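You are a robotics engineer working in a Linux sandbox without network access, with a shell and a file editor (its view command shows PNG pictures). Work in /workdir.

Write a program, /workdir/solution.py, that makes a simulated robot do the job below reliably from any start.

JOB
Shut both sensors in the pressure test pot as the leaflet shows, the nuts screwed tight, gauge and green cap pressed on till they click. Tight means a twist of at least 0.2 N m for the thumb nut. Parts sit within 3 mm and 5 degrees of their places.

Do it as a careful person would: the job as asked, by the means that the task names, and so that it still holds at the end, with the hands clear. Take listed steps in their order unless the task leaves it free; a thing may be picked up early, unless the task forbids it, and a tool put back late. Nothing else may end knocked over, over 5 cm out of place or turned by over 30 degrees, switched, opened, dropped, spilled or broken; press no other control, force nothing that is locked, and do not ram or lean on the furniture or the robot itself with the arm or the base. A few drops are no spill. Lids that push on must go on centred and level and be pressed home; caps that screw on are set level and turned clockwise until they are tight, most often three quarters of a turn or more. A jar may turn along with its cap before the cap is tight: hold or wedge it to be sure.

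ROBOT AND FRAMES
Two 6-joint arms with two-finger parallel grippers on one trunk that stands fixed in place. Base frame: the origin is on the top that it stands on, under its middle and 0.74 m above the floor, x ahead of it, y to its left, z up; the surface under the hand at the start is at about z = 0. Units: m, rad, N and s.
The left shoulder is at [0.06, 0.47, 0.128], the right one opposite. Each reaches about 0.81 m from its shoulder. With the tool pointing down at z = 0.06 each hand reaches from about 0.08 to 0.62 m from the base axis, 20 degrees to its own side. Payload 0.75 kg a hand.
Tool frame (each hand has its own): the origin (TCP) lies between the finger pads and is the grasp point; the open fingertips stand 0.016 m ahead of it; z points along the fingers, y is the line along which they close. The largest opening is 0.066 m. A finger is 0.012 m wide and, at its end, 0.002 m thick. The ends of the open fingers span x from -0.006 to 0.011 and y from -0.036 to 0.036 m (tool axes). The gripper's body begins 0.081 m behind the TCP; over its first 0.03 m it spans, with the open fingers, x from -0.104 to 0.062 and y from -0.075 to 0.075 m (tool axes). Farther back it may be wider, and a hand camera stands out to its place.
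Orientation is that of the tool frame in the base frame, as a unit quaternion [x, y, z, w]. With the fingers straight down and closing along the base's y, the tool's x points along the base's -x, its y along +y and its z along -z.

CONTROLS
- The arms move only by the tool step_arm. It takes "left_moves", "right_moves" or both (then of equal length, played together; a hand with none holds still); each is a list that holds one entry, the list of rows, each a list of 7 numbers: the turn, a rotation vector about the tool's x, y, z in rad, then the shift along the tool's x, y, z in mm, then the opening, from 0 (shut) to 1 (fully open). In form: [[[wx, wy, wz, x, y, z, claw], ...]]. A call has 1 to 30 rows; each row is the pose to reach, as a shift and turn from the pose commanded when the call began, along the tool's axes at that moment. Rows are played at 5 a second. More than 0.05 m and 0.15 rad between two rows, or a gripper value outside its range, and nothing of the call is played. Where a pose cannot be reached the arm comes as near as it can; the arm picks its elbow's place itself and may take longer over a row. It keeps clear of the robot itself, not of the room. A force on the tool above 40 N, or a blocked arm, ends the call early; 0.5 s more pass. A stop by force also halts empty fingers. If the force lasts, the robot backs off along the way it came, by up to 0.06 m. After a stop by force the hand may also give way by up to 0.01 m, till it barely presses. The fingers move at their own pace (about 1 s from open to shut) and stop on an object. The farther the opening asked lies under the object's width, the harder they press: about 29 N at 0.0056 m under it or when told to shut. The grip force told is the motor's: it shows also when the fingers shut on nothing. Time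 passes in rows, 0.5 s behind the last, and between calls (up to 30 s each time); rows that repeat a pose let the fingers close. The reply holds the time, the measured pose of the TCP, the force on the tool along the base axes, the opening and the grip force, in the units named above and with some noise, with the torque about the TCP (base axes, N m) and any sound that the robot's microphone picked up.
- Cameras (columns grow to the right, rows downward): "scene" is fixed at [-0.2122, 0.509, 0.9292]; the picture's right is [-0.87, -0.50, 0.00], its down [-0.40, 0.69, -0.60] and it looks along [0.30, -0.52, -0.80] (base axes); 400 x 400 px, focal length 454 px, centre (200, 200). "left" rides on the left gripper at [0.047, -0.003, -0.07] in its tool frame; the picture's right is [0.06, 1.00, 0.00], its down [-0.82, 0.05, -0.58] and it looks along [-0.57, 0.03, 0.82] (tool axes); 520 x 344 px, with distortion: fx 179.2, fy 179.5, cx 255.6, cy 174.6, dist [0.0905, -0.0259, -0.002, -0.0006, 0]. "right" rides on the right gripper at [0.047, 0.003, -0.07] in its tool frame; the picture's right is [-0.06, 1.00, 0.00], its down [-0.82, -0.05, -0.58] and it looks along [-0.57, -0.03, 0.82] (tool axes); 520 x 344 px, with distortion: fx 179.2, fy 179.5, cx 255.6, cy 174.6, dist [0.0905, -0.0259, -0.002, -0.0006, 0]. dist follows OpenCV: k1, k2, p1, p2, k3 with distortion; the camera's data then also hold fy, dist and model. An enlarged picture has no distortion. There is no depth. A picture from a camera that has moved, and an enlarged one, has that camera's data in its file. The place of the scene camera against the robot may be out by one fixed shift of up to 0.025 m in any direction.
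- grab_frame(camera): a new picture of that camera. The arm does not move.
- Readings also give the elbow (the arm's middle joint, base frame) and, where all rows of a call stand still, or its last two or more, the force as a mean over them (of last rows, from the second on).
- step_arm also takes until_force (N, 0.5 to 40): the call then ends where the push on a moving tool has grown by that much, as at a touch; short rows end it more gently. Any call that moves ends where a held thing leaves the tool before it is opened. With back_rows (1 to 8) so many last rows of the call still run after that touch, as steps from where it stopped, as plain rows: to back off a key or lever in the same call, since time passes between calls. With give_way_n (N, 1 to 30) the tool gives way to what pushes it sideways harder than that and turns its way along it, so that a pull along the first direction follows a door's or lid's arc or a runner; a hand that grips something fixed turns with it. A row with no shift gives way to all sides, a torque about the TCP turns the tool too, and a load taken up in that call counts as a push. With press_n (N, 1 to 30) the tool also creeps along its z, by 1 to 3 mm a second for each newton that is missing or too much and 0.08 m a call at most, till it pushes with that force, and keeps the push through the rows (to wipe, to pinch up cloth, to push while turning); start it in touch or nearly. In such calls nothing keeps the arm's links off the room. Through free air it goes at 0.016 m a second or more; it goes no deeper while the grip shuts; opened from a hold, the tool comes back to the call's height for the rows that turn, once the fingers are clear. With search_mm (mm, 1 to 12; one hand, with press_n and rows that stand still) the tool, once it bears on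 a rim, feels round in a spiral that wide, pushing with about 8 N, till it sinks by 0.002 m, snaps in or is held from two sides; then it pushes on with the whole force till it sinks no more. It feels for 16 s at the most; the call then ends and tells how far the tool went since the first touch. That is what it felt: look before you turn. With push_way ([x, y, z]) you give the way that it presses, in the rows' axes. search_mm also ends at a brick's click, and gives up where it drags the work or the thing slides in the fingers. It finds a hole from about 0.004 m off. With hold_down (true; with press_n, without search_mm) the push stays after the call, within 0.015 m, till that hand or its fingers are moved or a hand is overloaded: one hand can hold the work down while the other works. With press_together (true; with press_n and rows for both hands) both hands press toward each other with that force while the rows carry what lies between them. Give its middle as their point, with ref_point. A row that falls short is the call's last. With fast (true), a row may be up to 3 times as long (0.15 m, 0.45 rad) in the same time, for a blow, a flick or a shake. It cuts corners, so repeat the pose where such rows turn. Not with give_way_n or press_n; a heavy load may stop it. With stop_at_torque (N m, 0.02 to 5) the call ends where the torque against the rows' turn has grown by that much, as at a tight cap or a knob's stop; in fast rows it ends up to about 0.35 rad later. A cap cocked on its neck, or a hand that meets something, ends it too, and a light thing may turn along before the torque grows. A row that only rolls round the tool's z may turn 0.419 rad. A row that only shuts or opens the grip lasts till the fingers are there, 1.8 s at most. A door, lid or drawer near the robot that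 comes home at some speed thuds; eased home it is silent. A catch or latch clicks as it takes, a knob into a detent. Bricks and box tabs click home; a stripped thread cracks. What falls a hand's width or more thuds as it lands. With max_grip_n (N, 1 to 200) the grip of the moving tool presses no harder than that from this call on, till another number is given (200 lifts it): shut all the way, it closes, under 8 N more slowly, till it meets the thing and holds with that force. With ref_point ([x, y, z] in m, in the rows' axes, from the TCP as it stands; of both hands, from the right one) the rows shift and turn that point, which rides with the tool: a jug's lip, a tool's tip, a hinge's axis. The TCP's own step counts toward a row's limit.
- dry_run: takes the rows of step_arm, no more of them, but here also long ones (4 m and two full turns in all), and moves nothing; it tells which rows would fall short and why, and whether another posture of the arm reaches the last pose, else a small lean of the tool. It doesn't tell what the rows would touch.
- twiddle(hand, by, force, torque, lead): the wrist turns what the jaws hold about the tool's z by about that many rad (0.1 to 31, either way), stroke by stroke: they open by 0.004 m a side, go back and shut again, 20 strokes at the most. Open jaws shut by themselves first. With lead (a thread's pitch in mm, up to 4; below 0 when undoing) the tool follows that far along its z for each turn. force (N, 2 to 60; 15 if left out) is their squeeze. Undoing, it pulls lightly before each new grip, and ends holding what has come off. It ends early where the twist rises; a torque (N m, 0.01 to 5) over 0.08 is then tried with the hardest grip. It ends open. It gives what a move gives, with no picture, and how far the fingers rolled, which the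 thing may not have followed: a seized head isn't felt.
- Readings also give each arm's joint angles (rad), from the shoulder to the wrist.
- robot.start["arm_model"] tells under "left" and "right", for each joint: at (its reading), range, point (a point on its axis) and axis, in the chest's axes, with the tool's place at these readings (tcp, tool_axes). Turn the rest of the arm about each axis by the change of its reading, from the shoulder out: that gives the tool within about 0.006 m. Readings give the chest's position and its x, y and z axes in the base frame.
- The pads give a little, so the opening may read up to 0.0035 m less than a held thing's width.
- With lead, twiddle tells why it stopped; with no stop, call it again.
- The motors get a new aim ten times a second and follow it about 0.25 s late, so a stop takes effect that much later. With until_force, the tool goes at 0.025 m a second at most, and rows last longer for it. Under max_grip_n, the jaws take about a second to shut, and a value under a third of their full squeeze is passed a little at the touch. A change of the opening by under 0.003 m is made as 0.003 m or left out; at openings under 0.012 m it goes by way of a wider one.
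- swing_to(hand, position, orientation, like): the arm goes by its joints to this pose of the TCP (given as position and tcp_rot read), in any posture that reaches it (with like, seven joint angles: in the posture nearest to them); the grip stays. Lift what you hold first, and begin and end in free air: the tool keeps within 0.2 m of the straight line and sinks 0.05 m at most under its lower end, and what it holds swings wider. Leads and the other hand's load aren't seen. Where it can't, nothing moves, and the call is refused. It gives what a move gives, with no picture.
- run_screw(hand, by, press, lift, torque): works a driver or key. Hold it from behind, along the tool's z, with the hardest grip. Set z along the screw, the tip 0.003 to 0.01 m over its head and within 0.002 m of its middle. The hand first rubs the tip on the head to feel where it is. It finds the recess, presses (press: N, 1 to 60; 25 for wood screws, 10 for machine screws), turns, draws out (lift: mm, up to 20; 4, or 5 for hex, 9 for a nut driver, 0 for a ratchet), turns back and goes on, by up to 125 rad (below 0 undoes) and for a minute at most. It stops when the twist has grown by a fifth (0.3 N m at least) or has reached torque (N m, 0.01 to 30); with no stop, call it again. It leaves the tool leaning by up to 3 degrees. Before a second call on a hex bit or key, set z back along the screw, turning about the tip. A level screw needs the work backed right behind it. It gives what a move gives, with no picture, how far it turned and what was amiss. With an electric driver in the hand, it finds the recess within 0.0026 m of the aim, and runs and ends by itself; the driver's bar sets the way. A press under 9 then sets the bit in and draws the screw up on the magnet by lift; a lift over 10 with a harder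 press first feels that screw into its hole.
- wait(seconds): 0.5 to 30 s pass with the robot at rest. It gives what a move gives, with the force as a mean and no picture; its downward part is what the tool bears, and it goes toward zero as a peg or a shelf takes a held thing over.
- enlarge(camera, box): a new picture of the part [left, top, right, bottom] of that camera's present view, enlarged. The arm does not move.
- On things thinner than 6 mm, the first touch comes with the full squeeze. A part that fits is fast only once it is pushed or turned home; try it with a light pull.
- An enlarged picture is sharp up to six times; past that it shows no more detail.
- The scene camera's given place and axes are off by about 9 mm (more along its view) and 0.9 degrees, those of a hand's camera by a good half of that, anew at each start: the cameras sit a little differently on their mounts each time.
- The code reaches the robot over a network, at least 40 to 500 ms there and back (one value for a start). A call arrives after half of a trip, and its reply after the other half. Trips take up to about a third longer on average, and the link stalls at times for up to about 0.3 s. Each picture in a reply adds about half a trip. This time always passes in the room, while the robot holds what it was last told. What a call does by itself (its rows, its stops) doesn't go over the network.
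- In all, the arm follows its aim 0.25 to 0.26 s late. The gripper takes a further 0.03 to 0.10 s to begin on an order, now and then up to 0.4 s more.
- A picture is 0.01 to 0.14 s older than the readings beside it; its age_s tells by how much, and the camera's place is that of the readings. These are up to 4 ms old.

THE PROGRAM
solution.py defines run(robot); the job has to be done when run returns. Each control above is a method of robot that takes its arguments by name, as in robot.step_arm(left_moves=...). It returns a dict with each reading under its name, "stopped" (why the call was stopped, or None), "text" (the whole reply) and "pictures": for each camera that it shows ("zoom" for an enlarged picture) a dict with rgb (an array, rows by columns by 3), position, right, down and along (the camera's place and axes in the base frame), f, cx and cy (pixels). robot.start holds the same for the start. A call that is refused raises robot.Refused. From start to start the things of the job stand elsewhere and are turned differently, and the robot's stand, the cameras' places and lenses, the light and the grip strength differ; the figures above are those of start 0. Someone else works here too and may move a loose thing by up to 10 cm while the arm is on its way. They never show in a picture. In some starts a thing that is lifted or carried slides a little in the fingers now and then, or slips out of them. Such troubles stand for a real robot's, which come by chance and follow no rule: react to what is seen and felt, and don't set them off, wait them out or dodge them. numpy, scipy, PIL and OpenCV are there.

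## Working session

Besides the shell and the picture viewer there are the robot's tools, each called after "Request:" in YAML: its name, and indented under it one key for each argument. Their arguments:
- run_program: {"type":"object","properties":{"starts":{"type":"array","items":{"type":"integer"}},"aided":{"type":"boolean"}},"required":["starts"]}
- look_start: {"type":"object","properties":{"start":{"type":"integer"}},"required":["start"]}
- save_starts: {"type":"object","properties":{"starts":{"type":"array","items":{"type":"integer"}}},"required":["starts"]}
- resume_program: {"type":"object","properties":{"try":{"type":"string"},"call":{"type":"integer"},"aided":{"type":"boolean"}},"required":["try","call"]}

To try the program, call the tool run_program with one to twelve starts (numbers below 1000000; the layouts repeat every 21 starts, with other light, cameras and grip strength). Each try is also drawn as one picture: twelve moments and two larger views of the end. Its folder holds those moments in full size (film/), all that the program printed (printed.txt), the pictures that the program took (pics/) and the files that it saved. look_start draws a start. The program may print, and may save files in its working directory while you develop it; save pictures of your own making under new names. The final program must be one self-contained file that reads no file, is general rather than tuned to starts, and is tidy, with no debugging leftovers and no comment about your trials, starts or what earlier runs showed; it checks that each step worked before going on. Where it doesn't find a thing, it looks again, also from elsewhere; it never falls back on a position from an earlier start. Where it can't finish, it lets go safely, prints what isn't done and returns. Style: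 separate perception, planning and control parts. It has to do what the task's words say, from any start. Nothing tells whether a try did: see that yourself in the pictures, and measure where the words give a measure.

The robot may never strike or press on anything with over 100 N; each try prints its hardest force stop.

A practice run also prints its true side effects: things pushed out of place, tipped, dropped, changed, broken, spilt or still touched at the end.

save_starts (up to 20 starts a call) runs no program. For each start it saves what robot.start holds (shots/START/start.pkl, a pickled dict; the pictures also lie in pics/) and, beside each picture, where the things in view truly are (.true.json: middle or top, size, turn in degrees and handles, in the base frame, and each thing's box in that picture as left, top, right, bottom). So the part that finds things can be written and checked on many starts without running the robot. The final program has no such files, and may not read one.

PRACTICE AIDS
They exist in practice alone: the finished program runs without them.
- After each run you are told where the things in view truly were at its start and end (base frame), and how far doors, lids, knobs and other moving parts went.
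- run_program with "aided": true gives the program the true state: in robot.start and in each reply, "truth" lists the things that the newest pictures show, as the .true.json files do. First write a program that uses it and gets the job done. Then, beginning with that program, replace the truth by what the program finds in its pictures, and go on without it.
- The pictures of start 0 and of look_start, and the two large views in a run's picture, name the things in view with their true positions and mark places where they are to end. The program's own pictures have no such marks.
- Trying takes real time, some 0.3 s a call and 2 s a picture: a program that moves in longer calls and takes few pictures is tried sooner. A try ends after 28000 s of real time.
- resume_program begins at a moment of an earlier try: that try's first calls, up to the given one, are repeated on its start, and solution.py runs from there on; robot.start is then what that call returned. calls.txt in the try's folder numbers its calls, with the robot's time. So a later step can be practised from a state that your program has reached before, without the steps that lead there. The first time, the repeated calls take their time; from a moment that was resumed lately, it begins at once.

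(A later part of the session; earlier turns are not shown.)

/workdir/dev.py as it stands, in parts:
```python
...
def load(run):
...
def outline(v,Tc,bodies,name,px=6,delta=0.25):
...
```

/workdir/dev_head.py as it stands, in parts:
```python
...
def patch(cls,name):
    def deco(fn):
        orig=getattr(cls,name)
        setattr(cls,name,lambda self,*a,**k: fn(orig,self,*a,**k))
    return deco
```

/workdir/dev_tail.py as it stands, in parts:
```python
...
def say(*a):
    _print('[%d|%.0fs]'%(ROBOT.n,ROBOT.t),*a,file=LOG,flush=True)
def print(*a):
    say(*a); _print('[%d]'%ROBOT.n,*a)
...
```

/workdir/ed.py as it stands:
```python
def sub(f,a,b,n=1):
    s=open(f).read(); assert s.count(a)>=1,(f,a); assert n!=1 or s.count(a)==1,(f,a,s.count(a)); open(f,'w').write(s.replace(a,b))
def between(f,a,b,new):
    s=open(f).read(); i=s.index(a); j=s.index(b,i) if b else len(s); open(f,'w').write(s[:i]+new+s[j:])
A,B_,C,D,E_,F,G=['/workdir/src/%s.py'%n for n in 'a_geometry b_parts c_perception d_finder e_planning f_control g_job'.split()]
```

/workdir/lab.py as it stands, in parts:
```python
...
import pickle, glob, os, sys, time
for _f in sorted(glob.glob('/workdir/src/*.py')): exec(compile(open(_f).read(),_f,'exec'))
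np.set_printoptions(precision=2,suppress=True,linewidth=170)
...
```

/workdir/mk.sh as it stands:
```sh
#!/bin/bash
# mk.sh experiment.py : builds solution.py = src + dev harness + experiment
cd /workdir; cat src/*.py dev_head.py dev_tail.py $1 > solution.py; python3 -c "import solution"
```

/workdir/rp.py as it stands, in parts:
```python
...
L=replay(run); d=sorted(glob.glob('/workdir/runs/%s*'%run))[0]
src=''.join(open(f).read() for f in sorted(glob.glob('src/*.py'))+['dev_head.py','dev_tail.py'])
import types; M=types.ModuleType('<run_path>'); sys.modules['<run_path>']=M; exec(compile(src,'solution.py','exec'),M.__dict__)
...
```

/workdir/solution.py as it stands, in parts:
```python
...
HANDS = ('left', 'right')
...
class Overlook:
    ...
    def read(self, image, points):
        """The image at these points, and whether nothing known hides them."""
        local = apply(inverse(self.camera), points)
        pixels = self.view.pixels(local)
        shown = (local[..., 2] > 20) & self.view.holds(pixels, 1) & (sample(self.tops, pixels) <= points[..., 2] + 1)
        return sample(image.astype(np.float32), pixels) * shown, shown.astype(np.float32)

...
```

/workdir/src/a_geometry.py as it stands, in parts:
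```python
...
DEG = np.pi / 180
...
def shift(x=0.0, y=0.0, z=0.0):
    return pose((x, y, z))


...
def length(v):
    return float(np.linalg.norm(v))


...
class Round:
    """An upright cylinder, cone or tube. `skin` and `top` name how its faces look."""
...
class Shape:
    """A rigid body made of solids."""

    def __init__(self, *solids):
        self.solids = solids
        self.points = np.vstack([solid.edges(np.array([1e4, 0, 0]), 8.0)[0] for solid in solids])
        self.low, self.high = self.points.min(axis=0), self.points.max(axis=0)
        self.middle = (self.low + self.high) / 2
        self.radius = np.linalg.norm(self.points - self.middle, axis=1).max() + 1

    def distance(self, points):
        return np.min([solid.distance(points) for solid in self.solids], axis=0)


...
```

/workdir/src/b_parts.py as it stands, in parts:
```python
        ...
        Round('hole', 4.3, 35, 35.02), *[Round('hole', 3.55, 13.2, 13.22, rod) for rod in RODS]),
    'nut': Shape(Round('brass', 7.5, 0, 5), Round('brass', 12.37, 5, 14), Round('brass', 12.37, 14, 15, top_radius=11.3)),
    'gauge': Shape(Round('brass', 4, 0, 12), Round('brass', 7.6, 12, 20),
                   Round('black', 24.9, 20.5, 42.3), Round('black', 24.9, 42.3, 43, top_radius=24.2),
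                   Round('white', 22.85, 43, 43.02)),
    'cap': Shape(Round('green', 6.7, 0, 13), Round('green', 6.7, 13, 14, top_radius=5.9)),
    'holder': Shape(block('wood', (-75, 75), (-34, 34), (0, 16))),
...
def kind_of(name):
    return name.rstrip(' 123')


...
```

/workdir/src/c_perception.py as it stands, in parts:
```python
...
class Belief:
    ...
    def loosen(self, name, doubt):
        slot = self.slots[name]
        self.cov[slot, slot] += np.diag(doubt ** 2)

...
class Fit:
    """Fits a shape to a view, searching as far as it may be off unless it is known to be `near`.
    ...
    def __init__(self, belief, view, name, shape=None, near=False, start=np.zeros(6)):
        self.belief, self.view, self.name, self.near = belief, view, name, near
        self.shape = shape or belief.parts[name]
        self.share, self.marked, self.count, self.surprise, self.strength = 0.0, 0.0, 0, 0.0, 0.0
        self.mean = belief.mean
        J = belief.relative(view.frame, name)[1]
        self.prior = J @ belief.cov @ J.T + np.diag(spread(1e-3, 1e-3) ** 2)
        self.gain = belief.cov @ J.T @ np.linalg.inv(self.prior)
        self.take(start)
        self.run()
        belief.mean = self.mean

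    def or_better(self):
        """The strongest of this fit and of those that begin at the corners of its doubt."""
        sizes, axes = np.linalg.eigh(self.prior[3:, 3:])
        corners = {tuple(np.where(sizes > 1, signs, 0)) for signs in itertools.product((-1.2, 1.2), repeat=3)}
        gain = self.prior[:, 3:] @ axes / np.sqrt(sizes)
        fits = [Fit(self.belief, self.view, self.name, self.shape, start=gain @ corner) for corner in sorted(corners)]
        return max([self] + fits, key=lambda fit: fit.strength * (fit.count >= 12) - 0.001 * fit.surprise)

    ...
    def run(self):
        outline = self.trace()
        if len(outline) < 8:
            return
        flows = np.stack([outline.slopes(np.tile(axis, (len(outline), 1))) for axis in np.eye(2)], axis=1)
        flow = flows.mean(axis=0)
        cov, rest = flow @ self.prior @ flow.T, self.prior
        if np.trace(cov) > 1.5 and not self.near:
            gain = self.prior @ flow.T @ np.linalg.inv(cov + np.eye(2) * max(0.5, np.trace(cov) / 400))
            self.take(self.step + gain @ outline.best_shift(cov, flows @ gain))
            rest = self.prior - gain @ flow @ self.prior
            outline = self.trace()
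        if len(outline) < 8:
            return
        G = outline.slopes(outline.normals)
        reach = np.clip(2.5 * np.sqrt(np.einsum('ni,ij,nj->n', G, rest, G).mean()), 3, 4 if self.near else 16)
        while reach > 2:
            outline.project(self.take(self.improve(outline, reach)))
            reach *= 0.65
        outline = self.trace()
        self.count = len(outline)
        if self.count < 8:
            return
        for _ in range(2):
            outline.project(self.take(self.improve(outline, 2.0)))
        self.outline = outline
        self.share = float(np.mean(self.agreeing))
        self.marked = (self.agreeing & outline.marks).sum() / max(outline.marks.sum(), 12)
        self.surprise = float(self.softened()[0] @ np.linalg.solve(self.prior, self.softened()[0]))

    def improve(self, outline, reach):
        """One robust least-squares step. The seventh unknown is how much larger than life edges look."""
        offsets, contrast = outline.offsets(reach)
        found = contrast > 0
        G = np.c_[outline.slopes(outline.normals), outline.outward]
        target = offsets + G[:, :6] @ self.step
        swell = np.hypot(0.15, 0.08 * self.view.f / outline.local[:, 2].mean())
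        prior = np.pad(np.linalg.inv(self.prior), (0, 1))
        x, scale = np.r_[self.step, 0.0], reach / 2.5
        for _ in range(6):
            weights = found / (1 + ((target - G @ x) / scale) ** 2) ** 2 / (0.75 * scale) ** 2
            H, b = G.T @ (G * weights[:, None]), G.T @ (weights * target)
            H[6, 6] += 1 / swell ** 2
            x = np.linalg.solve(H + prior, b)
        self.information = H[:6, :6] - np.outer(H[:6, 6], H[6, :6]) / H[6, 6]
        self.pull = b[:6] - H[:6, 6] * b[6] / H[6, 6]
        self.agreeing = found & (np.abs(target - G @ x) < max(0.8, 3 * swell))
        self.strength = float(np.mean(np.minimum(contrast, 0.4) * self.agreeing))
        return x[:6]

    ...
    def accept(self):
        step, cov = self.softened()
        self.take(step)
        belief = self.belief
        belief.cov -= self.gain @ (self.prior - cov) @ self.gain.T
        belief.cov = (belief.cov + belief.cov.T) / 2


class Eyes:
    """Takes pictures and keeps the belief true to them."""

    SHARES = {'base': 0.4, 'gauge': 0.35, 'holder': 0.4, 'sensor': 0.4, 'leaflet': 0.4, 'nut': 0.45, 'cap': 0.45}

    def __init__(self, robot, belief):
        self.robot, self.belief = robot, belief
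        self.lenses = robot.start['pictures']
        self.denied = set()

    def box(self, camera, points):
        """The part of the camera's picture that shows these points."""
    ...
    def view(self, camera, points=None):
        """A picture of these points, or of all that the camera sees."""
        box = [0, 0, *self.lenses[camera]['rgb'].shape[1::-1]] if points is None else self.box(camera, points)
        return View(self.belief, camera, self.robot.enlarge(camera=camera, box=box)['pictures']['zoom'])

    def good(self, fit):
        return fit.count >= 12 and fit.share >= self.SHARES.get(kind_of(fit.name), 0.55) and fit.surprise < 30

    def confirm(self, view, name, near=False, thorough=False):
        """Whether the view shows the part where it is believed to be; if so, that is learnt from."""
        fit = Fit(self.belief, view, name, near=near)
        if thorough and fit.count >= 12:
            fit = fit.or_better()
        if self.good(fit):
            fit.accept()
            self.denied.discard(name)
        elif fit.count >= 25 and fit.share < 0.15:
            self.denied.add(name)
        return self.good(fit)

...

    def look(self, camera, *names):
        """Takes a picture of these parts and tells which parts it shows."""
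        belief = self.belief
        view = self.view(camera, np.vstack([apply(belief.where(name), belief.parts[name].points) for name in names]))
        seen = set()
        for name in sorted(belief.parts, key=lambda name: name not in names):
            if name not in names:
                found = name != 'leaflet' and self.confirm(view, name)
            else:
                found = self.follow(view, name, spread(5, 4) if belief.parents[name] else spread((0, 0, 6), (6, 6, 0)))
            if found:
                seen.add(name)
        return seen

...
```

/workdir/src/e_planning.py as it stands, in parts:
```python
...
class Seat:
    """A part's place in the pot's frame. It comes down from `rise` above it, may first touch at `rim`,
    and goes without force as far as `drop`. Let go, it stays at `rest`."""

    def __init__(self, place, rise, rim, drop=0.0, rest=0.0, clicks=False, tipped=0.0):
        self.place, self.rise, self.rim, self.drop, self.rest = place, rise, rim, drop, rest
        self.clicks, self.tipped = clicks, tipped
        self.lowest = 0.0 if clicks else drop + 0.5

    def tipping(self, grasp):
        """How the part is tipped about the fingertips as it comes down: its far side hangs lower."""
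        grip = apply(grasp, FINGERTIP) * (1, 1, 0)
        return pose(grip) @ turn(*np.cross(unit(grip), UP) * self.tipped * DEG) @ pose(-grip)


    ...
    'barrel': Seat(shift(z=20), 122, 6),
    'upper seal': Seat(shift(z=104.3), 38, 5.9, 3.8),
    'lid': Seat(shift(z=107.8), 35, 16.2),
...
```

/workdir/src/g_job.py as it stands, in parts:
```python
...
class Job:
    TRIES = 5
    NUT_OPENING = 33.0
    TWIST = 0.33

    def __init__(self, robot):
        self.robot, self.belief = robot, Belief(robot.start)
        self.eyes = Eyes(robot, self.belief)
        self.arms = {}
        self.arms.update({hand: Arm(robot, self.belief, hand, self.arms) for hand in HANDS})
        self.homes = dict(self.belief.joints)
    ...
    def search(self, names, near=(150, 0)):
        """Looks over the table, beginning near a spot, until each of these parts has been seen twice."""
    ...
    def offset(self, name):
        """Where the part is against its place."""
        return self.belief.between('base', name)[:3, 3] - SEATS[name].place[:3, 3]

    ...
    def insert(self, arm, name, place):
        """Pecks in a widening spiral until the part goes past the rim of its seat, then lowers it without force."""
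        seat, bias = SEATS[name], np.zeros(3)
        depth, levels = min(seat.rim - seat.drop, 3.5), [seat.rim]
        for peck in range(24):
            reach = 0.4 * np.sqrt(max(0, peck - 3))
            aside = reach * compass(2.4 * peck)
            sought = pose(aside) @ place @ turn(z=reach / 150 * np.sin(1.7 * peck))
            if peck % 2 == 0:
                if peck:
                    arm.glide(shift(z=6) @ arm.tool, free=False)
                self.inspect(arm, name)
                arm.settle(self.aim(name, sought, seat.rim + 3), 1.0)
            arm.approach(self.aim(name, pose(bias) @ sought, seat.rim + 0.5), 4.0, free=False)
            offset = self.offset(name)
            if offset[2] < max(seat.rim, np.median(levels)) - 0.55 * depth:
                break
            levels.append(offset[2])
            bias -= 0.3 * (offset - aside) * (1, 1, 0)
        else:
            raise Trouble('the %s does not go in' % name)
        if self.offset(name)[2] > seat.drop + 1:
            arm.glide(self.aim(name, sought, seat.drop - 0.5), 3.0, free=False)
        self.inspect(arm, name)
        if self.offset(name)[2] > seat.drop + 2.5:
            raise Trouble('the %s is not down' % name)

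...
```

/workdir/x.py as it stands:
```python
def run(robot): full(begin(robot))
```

```bash
cd /workdir; python3 - <<'E'
from ed import *
sub(A,'''    """A rigid body made of solids."""

    def __init__(self, *solids):
        self.solids = solids
''','''    """A rigid body made of solids. Its true outline may lie off theirs by its `roughness`."""

    def __init__(self, *solids, roughness=0.08):
        self.solids, self.roughness = solids, roughness
''')
sub(B_,"""    'nut': Shape(Round('brass', 7.5, 0, 5), Round('brass', 12.37, 5, 14), Round('brass', 12.37, 14, 15, top_radius=11.3)),
""","""    'nut': Shape(Round('brass', 7.5, 0, 5), Round('brass', 12.3, 5, 14), Round('brass', 12.3, 14, 15, top_radius=11.5),
                 roughness=0.2),
""")
sub(B_,"Round('green', 6.7, 13, 14, top_radius=5.9)),","Round('green', 6.7, 13, 14, top_radius=5.9), roughness=0.14),")
sub(C,"""        self.share, self.marked, self.count, self.surprise, self.strength = 0.0, 0.0, 0, 0.0, 0.0
""","""        self.count, self.share, self.marks, self.marked, self.surprise, self.strength = 0, 0.0, 0, 0.0, 0.0, 0.0
""")
sub(C,"""        fits = [Fit(self.belief, self.view, self.name, self.shape, start=gain @ corner) for corner in sorted(corners)]
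""","""        starts = [gain @ corner for corner in sorted(corners)]
        if self.marks and self.prior[2, 2] > (2 * DEG) ** 2:
            starts += [side * self.prior[2] / np.sqrt(self.prior[2, 2]) for side in (-1.2, 1.2)]
        fits = [Fit(self.belief, self.view, self.name, self.shape, start=start) for start in starts]
""")
sub(C,"""        while reach > 2:
""","""        least = max(2.0, 2.5 * self.swell(outline))
        while reach > least:
""")
sub(C,"self.improve(outline, 2.0)","self.improve(outline, least)")
sub(C,"""        self.share = float(np.mean(self.agreeing))
        self.marked = (self.agreeing & outline.marks).sum() / max(outline.marks.sum(), 12)
""","""        self.share, self.marks = float(np.mean(self.agreeing)), outline.marks.sum()
        self.marked = (self.agreeing & outline.marks).sum() / max(self.marks, 12)
""")
sub(C,"""    def improve(self, outline, reach):
""","""    def swell(self, outline):
        \"\"\"By how many pixels edges may look larger or smaller than life.\"\"\"
        return np.hypot(0.15, self.shape.roughness * self.view.f / outline.local[:, 2].mean())

    def improve(self, outline, reach):
""")
sub(C,"swell = np.hypot(0.15, 0.08 * self.view.f / outline.local[:, 2].mean())","swell = self.swell(outline)")
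between(C,"    def good(self, fit):","    def confirm(",'''    def good(self, fit):
        """Whether enough of the outline is there, and enough of the marks that tell how the part is turned."""
        return (fit.count >= 12 and fit.share >= self.SHARES.get(kind_of(fit.name), 0.55) and fit.surprise < 30
                and (fit.marks < 40 or fit.marked > 0.28))

''')
between(C,"    def confirm(","    def look(",'''    def judge(self, fit):
        """Whether a fit shows its part; if so, that is learnt from."""
        good = self.good(fit)
        if good:
            fit.accept()
            self.denied.discard(fit.name)
        elif fit.count >= 25 and fit.share < 0.15:
            self.denied.add(fit.name)
        return good

    def confirm(self, view, name, near=False):
        return self.judge(Fit(self.belief, view, name, near=near))

    def follow(self, view, name, doubt):
        """As confirm, but the part may have moved by `doubt`, if the view shows enough of it to tell."""
        fit = Fit(self.belief, view, name)
        if self.judge(fit):
            return True
        if name == 'base' and fit.count < 80:
            return False
        cov = self.belief.cov.copy()
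        self.belief.loosen(name, doubt)
        fit = Fit(self.belief, view, name)
        if self.judge(fit.or_better() if fit.count >= 12 else fit):
            return True
        self.belief.cov = cov
        return False

''')
sub(E_,'''    and goes without force as far as `drop`. Let go, it stays at `rest`."""

    def __init__(self, place, rise, rim, drop=0.0, rest=0.0, clicks=False, tipped=0.0):
        self.place, self.rise, self.rim, self.drop, self.rest = place, rise, rim, drop, rest
        self.clicks, self.tipped = clicks, tipped
''','''    and goes without force as far as `drop`. Let go, it stays at `rest`. If it cannot be felt to go in,
    it is enough that it is `centred` so closely."""

    def __init__(self, place, rise, rim, drop=0.0, rest=0.0, clicks=False, tipped=0.0, centred=0.0):
        self.place, self.rise, self.rim, self.drop, self.rest = place, rise, rim, drop, rest
        self.clicks, self.tipped, self.centred = clicks, tipped, centred
''')
sub(E_,"Seat(shift(z=104.3), 38, 5.9, 3.8)","Seat(shift(z=104.3), 38, 5.9, 3.8, centred=0.7)")
sub(G,"if offset[2] < max(seat.rim, np.median(levels)) - 0.55 * depth:","if offset[2] < max(seat.rim, np.median(levels)) - 0.55 * depth or length(offset[:2]) < seat.centred:")
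sub(G,"NUT_OPENING = 33.0","NUT_OPENING = 42.0")
E
grep -n "thorough" src/*.py; cat > t52.py <<'E'
# open-loop perception replay: feed recorded replies to the current perception from a checkpoint; prints fits
E
python3 - <<'E'
import sys; sys.path.insert(0,'/workdir')
from lab import *
E
```

```text
(no output)
```

```bash
cd /workdir; sed -i "s#^src=''.join(open(f).read() for f in sorted(glob.glob('src/\*.py'))+\['dev_head.py','dev_tail.py'\])#src=open(d+'/solution.py').read() if os.environ.get('OLD') else ''.join(open(f).read() for f in sorted(glob.glob('src/*.py'))+['dev_head.py','dev_tail.py'])#" rp.py; grep -n '^src' rp.py
cat > hook.py <<'E'
import glob
N={}; exec(''.join(open(f).read() for f in sorted(glob.glob('/workdir/src/*.py'))),N)
@patch(Eyes,'follow')
def _(orig,self,view,name,doubt):
    if kind_of(name) in ('nut','cap'):
        B=self.belief; old=Fit(B,view,name); parts=B.parts; B.parts={n:N['SHAPES'][kind_of(n)] for n in parts}
        new=N['Fit'](B,view,name); B.parts=parts
        d=lambda f:'%d %.2f %.0f'%(f.count,f.share,f.surprise)
        say('CMP',kind_of(name),'own' if B.parents[name]==view.camera else 'held' if B.parents[name] in HANDS else B.parents[name],d(old),d(new))
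    return orig(self,view,name,doubt)
E
export OMP_NUM_THREADS=1 OPENBLAS_NUM_THREADS=1
echo 28 30 | tr ' ' '\n' | xargs -P2 -I{} sh -c 'OLD=1 RP=_{} python3 rp.py 048_start{} 9999 hook.py 2>&1 | tail -2'; python3 - <<'E'
import numpy as np,collections
D=collections.defaultdict(list)
for s in (28,30):
    for l in open('/workdir/runs/rp_%d/log.txt'%s):
        w=l.split()
        if w[1:2]==['CMP'] and int(w[4])>=12: D[w[2],w[3]].append([float(x) for x in w[4:]])
for k,v in D.items():
    v=np.array(v); print(k,len(v),'old',np.percentile(v[:,1],[0,10,50]).round(2),'new',np.percentile(v[:,4],[0,10,50]).round(2),'surprise',v[:,2].max(),v[:,5].max(),np.median(v[:,2]),np.median(v[:,5]))
E
```

```text
6:src=open(d+'/solution.py').read() if os.environ.get('OLD') else ''.join(open(f).read() for f in sorted(glob.glob('src/*.py'))+['dev_head.py','dev_tail.py'])
[54] Trouble: the cradle is not where it was
[215] tamp upper seal [0.9  0.58 3.  ] 2.8
('nut', 'None') 12 old [0.62 0.62 0.72] new [0.66 0.68 0.8 ] surprise 21.0 21.0 2.5 3.5
('nut', 'own') 24 old [0.41 0.42 0.62] new [0.54 0.64 0.82] surprise 18.0 19.0 1.0 0.0
('nut', 'held') 18 old [0.21 0.58 0.82] new [0.21 0.36 0.86] surprise 16.0 16.0 1.0 1.0
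('nut', 'base') 109 old [0.42 0.73 0.88] new [0.59 0.79 0.9 ] surprise 10.0 9.0 0.0 0.0
('cap', 'None') 4 old [0.92 0.93 0.94] new [0.95 0.96 0.98] surprise 6.0 6.0 5.0 5.0
('cap', 'own') 8 old [0.35 0.38 0.57] new [0.44 0.45 0.74] surprise 1.0 2.0 0.0 0.0
('cap', 'held') 6 old [0.88 0.92 0.96] new [0.96 0.96 0.96] surprise 4.0 4.0 1.5 1.5
('cap', 'base') 4 old [0.84 0.87 0.97] new [0.89 0.9  0.97] surprise 1.0 1.0 0.5 0.5
```

```bash
cd /workdir; sed -i "s/'nut': 0.45, 'cap': 0.45/'nut': 0.45, 'cap': 0.4/" src/c_perception.py; grep -l "held thing left" runs/*/printed.txt runs/*/calls.txt runs/*/log.txt 2>/dev/null; python3 - <<'E'
import pickle,glob,os
for f in sorted(glob.glob('/workdir/runs/*/log.pkl')):
    if '/rp' in f: continue
    try: L=pickle.load(open(f,'rb'))
    except Exception as e: continue
    for x in L:
        r=x[-1]
        if isinstance(r,dict) and 'held thing' in str(r.get('stopped')): print(f,x[0],r['stopped'][:70])
E
ls runs | tr '\n' ' '; head -c 600 runs/048_start22/calls.txt
```

```text
runs/019_start0/printed.txt
runs/047_start32/printed.txt
runs/047_start32/log.txt
/workdir/runs/019_start0/log.pkl 54 stopped in row 7 (left hand): the held thing left the tool; the comman
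/workdir/runs/047_start32/log.pkl 503 stopped in row 8 (right hand): the held thing left the tool; the comma
002_start0 003_start0 004_start0 005_start0 005_start1 006_start0 007_start0 008_start0 009_start0 009_start1 010_start0 011_start1 012_start0 013_start0 014_start0 015_start8 016_start8 017_start0 018_start0 019_start0 020_start0 021_start0 022_start0 023_start0 024_start0 025_start0 026_start0 027_start0 028_start0 029_start0 030_start0 031_start0 032_start0 033_start0 034_start0 035_start1 035_start12 035_start15 035_start3 035_start7 035_start8 036_start0 037_start0 038_start0 038_start1 038_start2 038_start3 039_start1 039_start2 039_start3 039_start4 039_start5 039_start6 039_start7 039_start8 040_start2 041_start2 042_start2 043_start2 044_start12 044_start15 044_start3 044_start5 045_start12 046_start25 046_start32 046_start33 046_start36 047_start25 047_start32 047_start33 047_start36 048_start22 048_start26 048_start27 048_start28 048_start30 048_start31 048_start34 048_start35 rp rp_22 rp_26 rp_27 rp_28 rp_30 rp_31 rp_34 rp_35 1 0.9 s swing_to
2 1.1 s enlarge
3 2.5 s swing_to
4 2.7 s enlarge
5 7.5 s step_arm
6 7.7 s enlarge
7 13.9 s step_arm
8 14.1 s enlarge
9 21.2 s step_arm
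10 21.4 s enlarge
11 25.7 s step_arm
12 26.0 s enlarge
13 31.0 s step_arm
14 31.3 s enlarge
15 36.7 s step_arm
16 37.0 s enlarge
17 44.6 s step_arm
18 44.9 s enlarge
19 48.9 s step_arm
20 49.2 s enlarge
21 50.7 s enlarge
22 56.1 s step_arm
23 60.0 s step_arm
24 61.5 s step_arm
25 61.8 s enlarge
26 63.7 s step_arm
27 65.9 s step_arm
28 66.1 s enlarge
29 68.0 s step_arm
30 70.2 s step_arm
31 71.6 s step_arm
32 73.7 s step_arm
33 74.0 s enlarge
34
```

```bash
cd /workdir; python3 - <<'E'
import pickle,numpy as np
L=pickle.load(open('/workdir/runs/019_start0/log.pkl','rb'))
for x in L:
    if 49<=x[0]<=56:
        r=x[-1]; print(x[0],x[1],r.get('t'),r.get('left_position'),r.get('left_gripper_width'),r.get('left_contact_force'),r.get('stopped'),[ (t['name'],t['centre'],t.get('tilt')) for t in r.get('truth') or [] if 'upper' in t['name']], len(x[2].get('left_moves',[[]])[0]))
E
cat > slides.py <<'E'
# slides in the fingers seen between the pick and the first inspection
import sys,re,glob
for f in sorted(sum([glob.glob('runs/%s*/log.txt'%a) for a in sys.argv[1:]],[])):
    out=[]; first=False
    for l in open(f):
        if 'held: width' in l:
            v=[float(x) for x in re.search(r'plan \[(.*)\]',l).group(1).split()]; first=True
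            if max(map(abs,v[:2]))>2.5: out.append((l.split()[0],'lift',v))
        elif 'inspect' in l and first:
            first=False; v=[float(x) for x in re.search(r'change \[(.*)\]',l).group(1).split()]
            if max(map(abs,v[:2]))>2 or max(map(abs,v[3:]))>2.5: out.append((l.split()[0],l.split()[2],v))
    print(f[5:-8],out)
E
python3 slides.py 039 044 046 047 048
```

```text
49 step_arm 112.9 [0.2071, 0.1489, 0.0473] 0.0226 [0.7, 0.4, -0.6] None [('upper seal', [0.254, 0.171, 0.004], 0)] 7
50 enlarge None None None None None [('upper seal', [0.254, 0.171, 0.004], 0)] 0
51 step_arm 115.2 [0.2064, 0.1497, 0.0299] 0.0226 [-0.9, 1.8, -0.3] None [('upper seal', [0.254, 0.171, 0.004], 0)] 5
52 step_arm 117.5 [0.2081, 0.1493, 0.021] 0.0226 [-2.2, 3.7, -1.1] None [('upper seal', [0.254, 0.171, 0.004], 0)] 7
53 step_arm 118.7 [0.2081, 0.1491, 0.0211] 0.0075 [-0.2, 2.2, 0.2] None [('upper seal', [0.254, 0.172, 0.004], 0)] 1
54 step_arm 121.1 [0.2077, 0.1499, 0.0496] 0.0 [0.0, 0.1, -1.3] stopped in row 7 (left hand): the held thing left the tool; the commanded pose is now the measured one [('upper seal', [0.251, 0.172, 0.004], 0)] 7
55 enlarge None None None None None [('upper seal', [0.251, 0.172, 0.004], 0)] 0
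039_start1 [('[38|80s]', 'lower', [-0.38, -0.17, -0.0, -0.23, 0.66, 2.92])]
039_start2 [('[105|213s]', 'sensor', [-0.01, 0.85, 0.17, -0.83, -0.84, 3.95]), ('[262|500s]', 'lift', [2.79, 0.78, -0.04, -0.27, -0.02, -0.61]), ('[422|794s]', 'lift', [0.28, 3.51, 0.31, 0.09, -0.36, -0.82])]
039_start3 [('[65|129s]', 'lift', [-0.44, 15.93, -0.76, -2.23, -0.13, -0.69])]
039_start4 [('[71|150s]', 'lift', [-0.12, 24.81, -0.41, -5.35, -0.07, -0.77]), ('[97|197s]', 'lift', [-0.29, 24.21, -0.42, -5.26, -0.05, -0.42]), ('[125|249s]', 'lift', [-0.37, 22.87, -0.1, -4.54, -0.11, -1.12]), ('[150|294s]', 'lift', [-0.18, 25.28, -0.02, -4.6, -0.03, -0.25])]
039_start5 [('[39|93s]', 'lower', [0.08, -0.52, 0.23, 2.82, 2.87, 3.95]), ('[68|157s]', 'lower', [0.18, -0.33, 0.1, 1.64, 2.59, 3.3])]
039_start6 [('[88|189s]', 'lower', [1.26, 2.25, 3.71, -0.47, 0.19, -0.87]), ('[144|292s]', 'cradle', [0.01, 0.94, 0.13, -0.96, 0.65, -5.45]), ('[412|766s]', 'lift', [2.99, 2.53, -0.63, -1.28, 1.02, -0.23])]
039_start7 []
039_start8 [('[338|589s]', 'lift', [4.94, -1.53, -2.25, -0.3, 0.63, -1.2]), ('[537|912s]', 'lift', [1.01, -3.8, 0.66, 0.66, -0.2, -1.51]), ('[540|917s]', 'nut', [0.14, 3.19, -0.01, 0.12, 1.33, 1.06])]
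044_start12 [('[36|75s]', 'lower', [0.49, -0.24, 0.11, -0.02, -1.07, 2.53]), ('[89|179s]', 'cradle', [-0.16, 1.35, 0.1, 0.06, 0.44, -3.43]), ('[366|622s]', 'lift', [3.47, 1.99, -2.89, 1.23, 0.65, 0.64]), ('[478|801s]', 'nut', [-1.33, -0.14, 0.04, 0.01, -0.11, 4.01])]
044_start15 [('[80|164s]', 'lift', [3.65, 20.03, 0.29, -6.12, 1.03, -0.09])]
044_start3 [('[80|154s]', 'lift', [-2.5, 12.27, -0.18, -2.78, -0.71, 0.21]), ('[85|169s]', 'cradle', [2.37, 0.6, 0.68, 0.39, 2.55, -4.66]), ('[119|234s]', 'lift', [0.31, -2.98, 0.1, -0.28, 0.53, -0.11]), ('[667|1215s]', 'lift', [-0.97, -3.22, 0.22, -0.09, 1.05, 0.4])]
044_start5 [('[39|89s]', 'lower', [-0.57, -0.41, 0.11, 2.67, 3.67, 3.51]), ('[248|459s]', 'lift', [-2.55, 0.74, -0.18, -0.56, 0.8, -0.12])]
046_start25 []
046_start32 []
046_start33 []
046_start36 []
047_start25 [('[38|88s]', 'lower', [-1.1, -0.42, 0.03, 0.59, 3.95, 2.8]), ('[229|455s]', 'lift', [0.83, 8.7, -0.26, -1.34, 3.28, -8.61]), ('[406|811s]', 'lift', [-3.19, 0.57, -0.01, 0.16, -1.14, -0.01])]
047_start32 [('[321|623s]', 'nut', [-1.21, 0.94, 0.04, 1.68, 2.58, 2.63]), ('[397|771s]', 'lift', [0.76, -3.01, -0.16, 0.42, 0.09, -0.18]), ('[479|934s]', 'lift', [0.5, -2.59, -0.09, -0.07, -0.05, -0.79])]
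047_start33 [('[377|629s]', 'lift', [-0.63, 3.82, 0.07, -0.89, 0.7, -0.76]), ('[381|640s]', 'nut', [1.11, -3.6, -0.1, 0.76, -0.35, 1.87])]
047_start36 []
048_start22 [('[490|974s]', 'lift', [-2.43, -3.44, 1.23, 0.28, 0.16, 0.89])]
048_start26 [('[65|154s]', 'lower', [-0.59, -0.29, 0.09, 1.04, 3.35, 0.15]), ('[168|333s]', 'lift', [-2.58, -7.66, -0.64, 4.35, -1.1, -2.09]), ('[171|339s]', 'sensor', [2.92, 7.32, 0.68, -3.87, 1.4, 3.47]), ('[294|552s]', 'lift', [2.9, 2.46, -0.12, -0.12, -0.11, -0.19]), ('[486|920s]', 'lift', [-0.09, 2.9, -0.5, -0.42, 0.07, -0.3])]
048_start27 [('[126|229s]', 'sensor', [-0.18, 0.9, 0.04, -0.29, -0.97, 2.96])]
048_start28 [('[36|85s]', 'lower', [-0.12, -0.57, 0.24, 1.45, 3.15, -0.3])]
048_start30 [('[210|392s]', 'barrel', [-1.22, -2.11, 0.12, 3.66, -1.21, -7.2]), ('[384|708s]', 'lift', [-3.55, -2.5, -0.68, 0.43, -0.57, -0.32]), ('[471|882s]', 'nut', [0.08, 2.08, 0.13, -0.59, 0.35, 1.01])]
048_start31 [('[65|124s]', 'cradle', [-0.41, -3.78, 0.05, 0.58, 0.06, -2.86]), ('[438|756s]', 'lift', [6.09, 0.52, 3.36, -0.51, 0.84, -0.46])]
048_start34 [('[786|1330s]', 'lift', [-1.37, -3.45, -3.3, 0.44, -0.83, -0.06])]
048_start35 [('[37|74s]', 'lower', [-0.93, -0.37, 0.18, -0.62, 5.31, 2.17]), ('[337|543s]', 'nut', [-0.11, 0.24, 6.16, -7.2, 0.83, 0.36]), ('[509|831s]', 'lift', [-0.17, -4.78, -2.17, 0.83, -0.21, -0.36])]
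```

```bash
cd /workdir; ./mk.sh x.py
```

```text
(no output)
```

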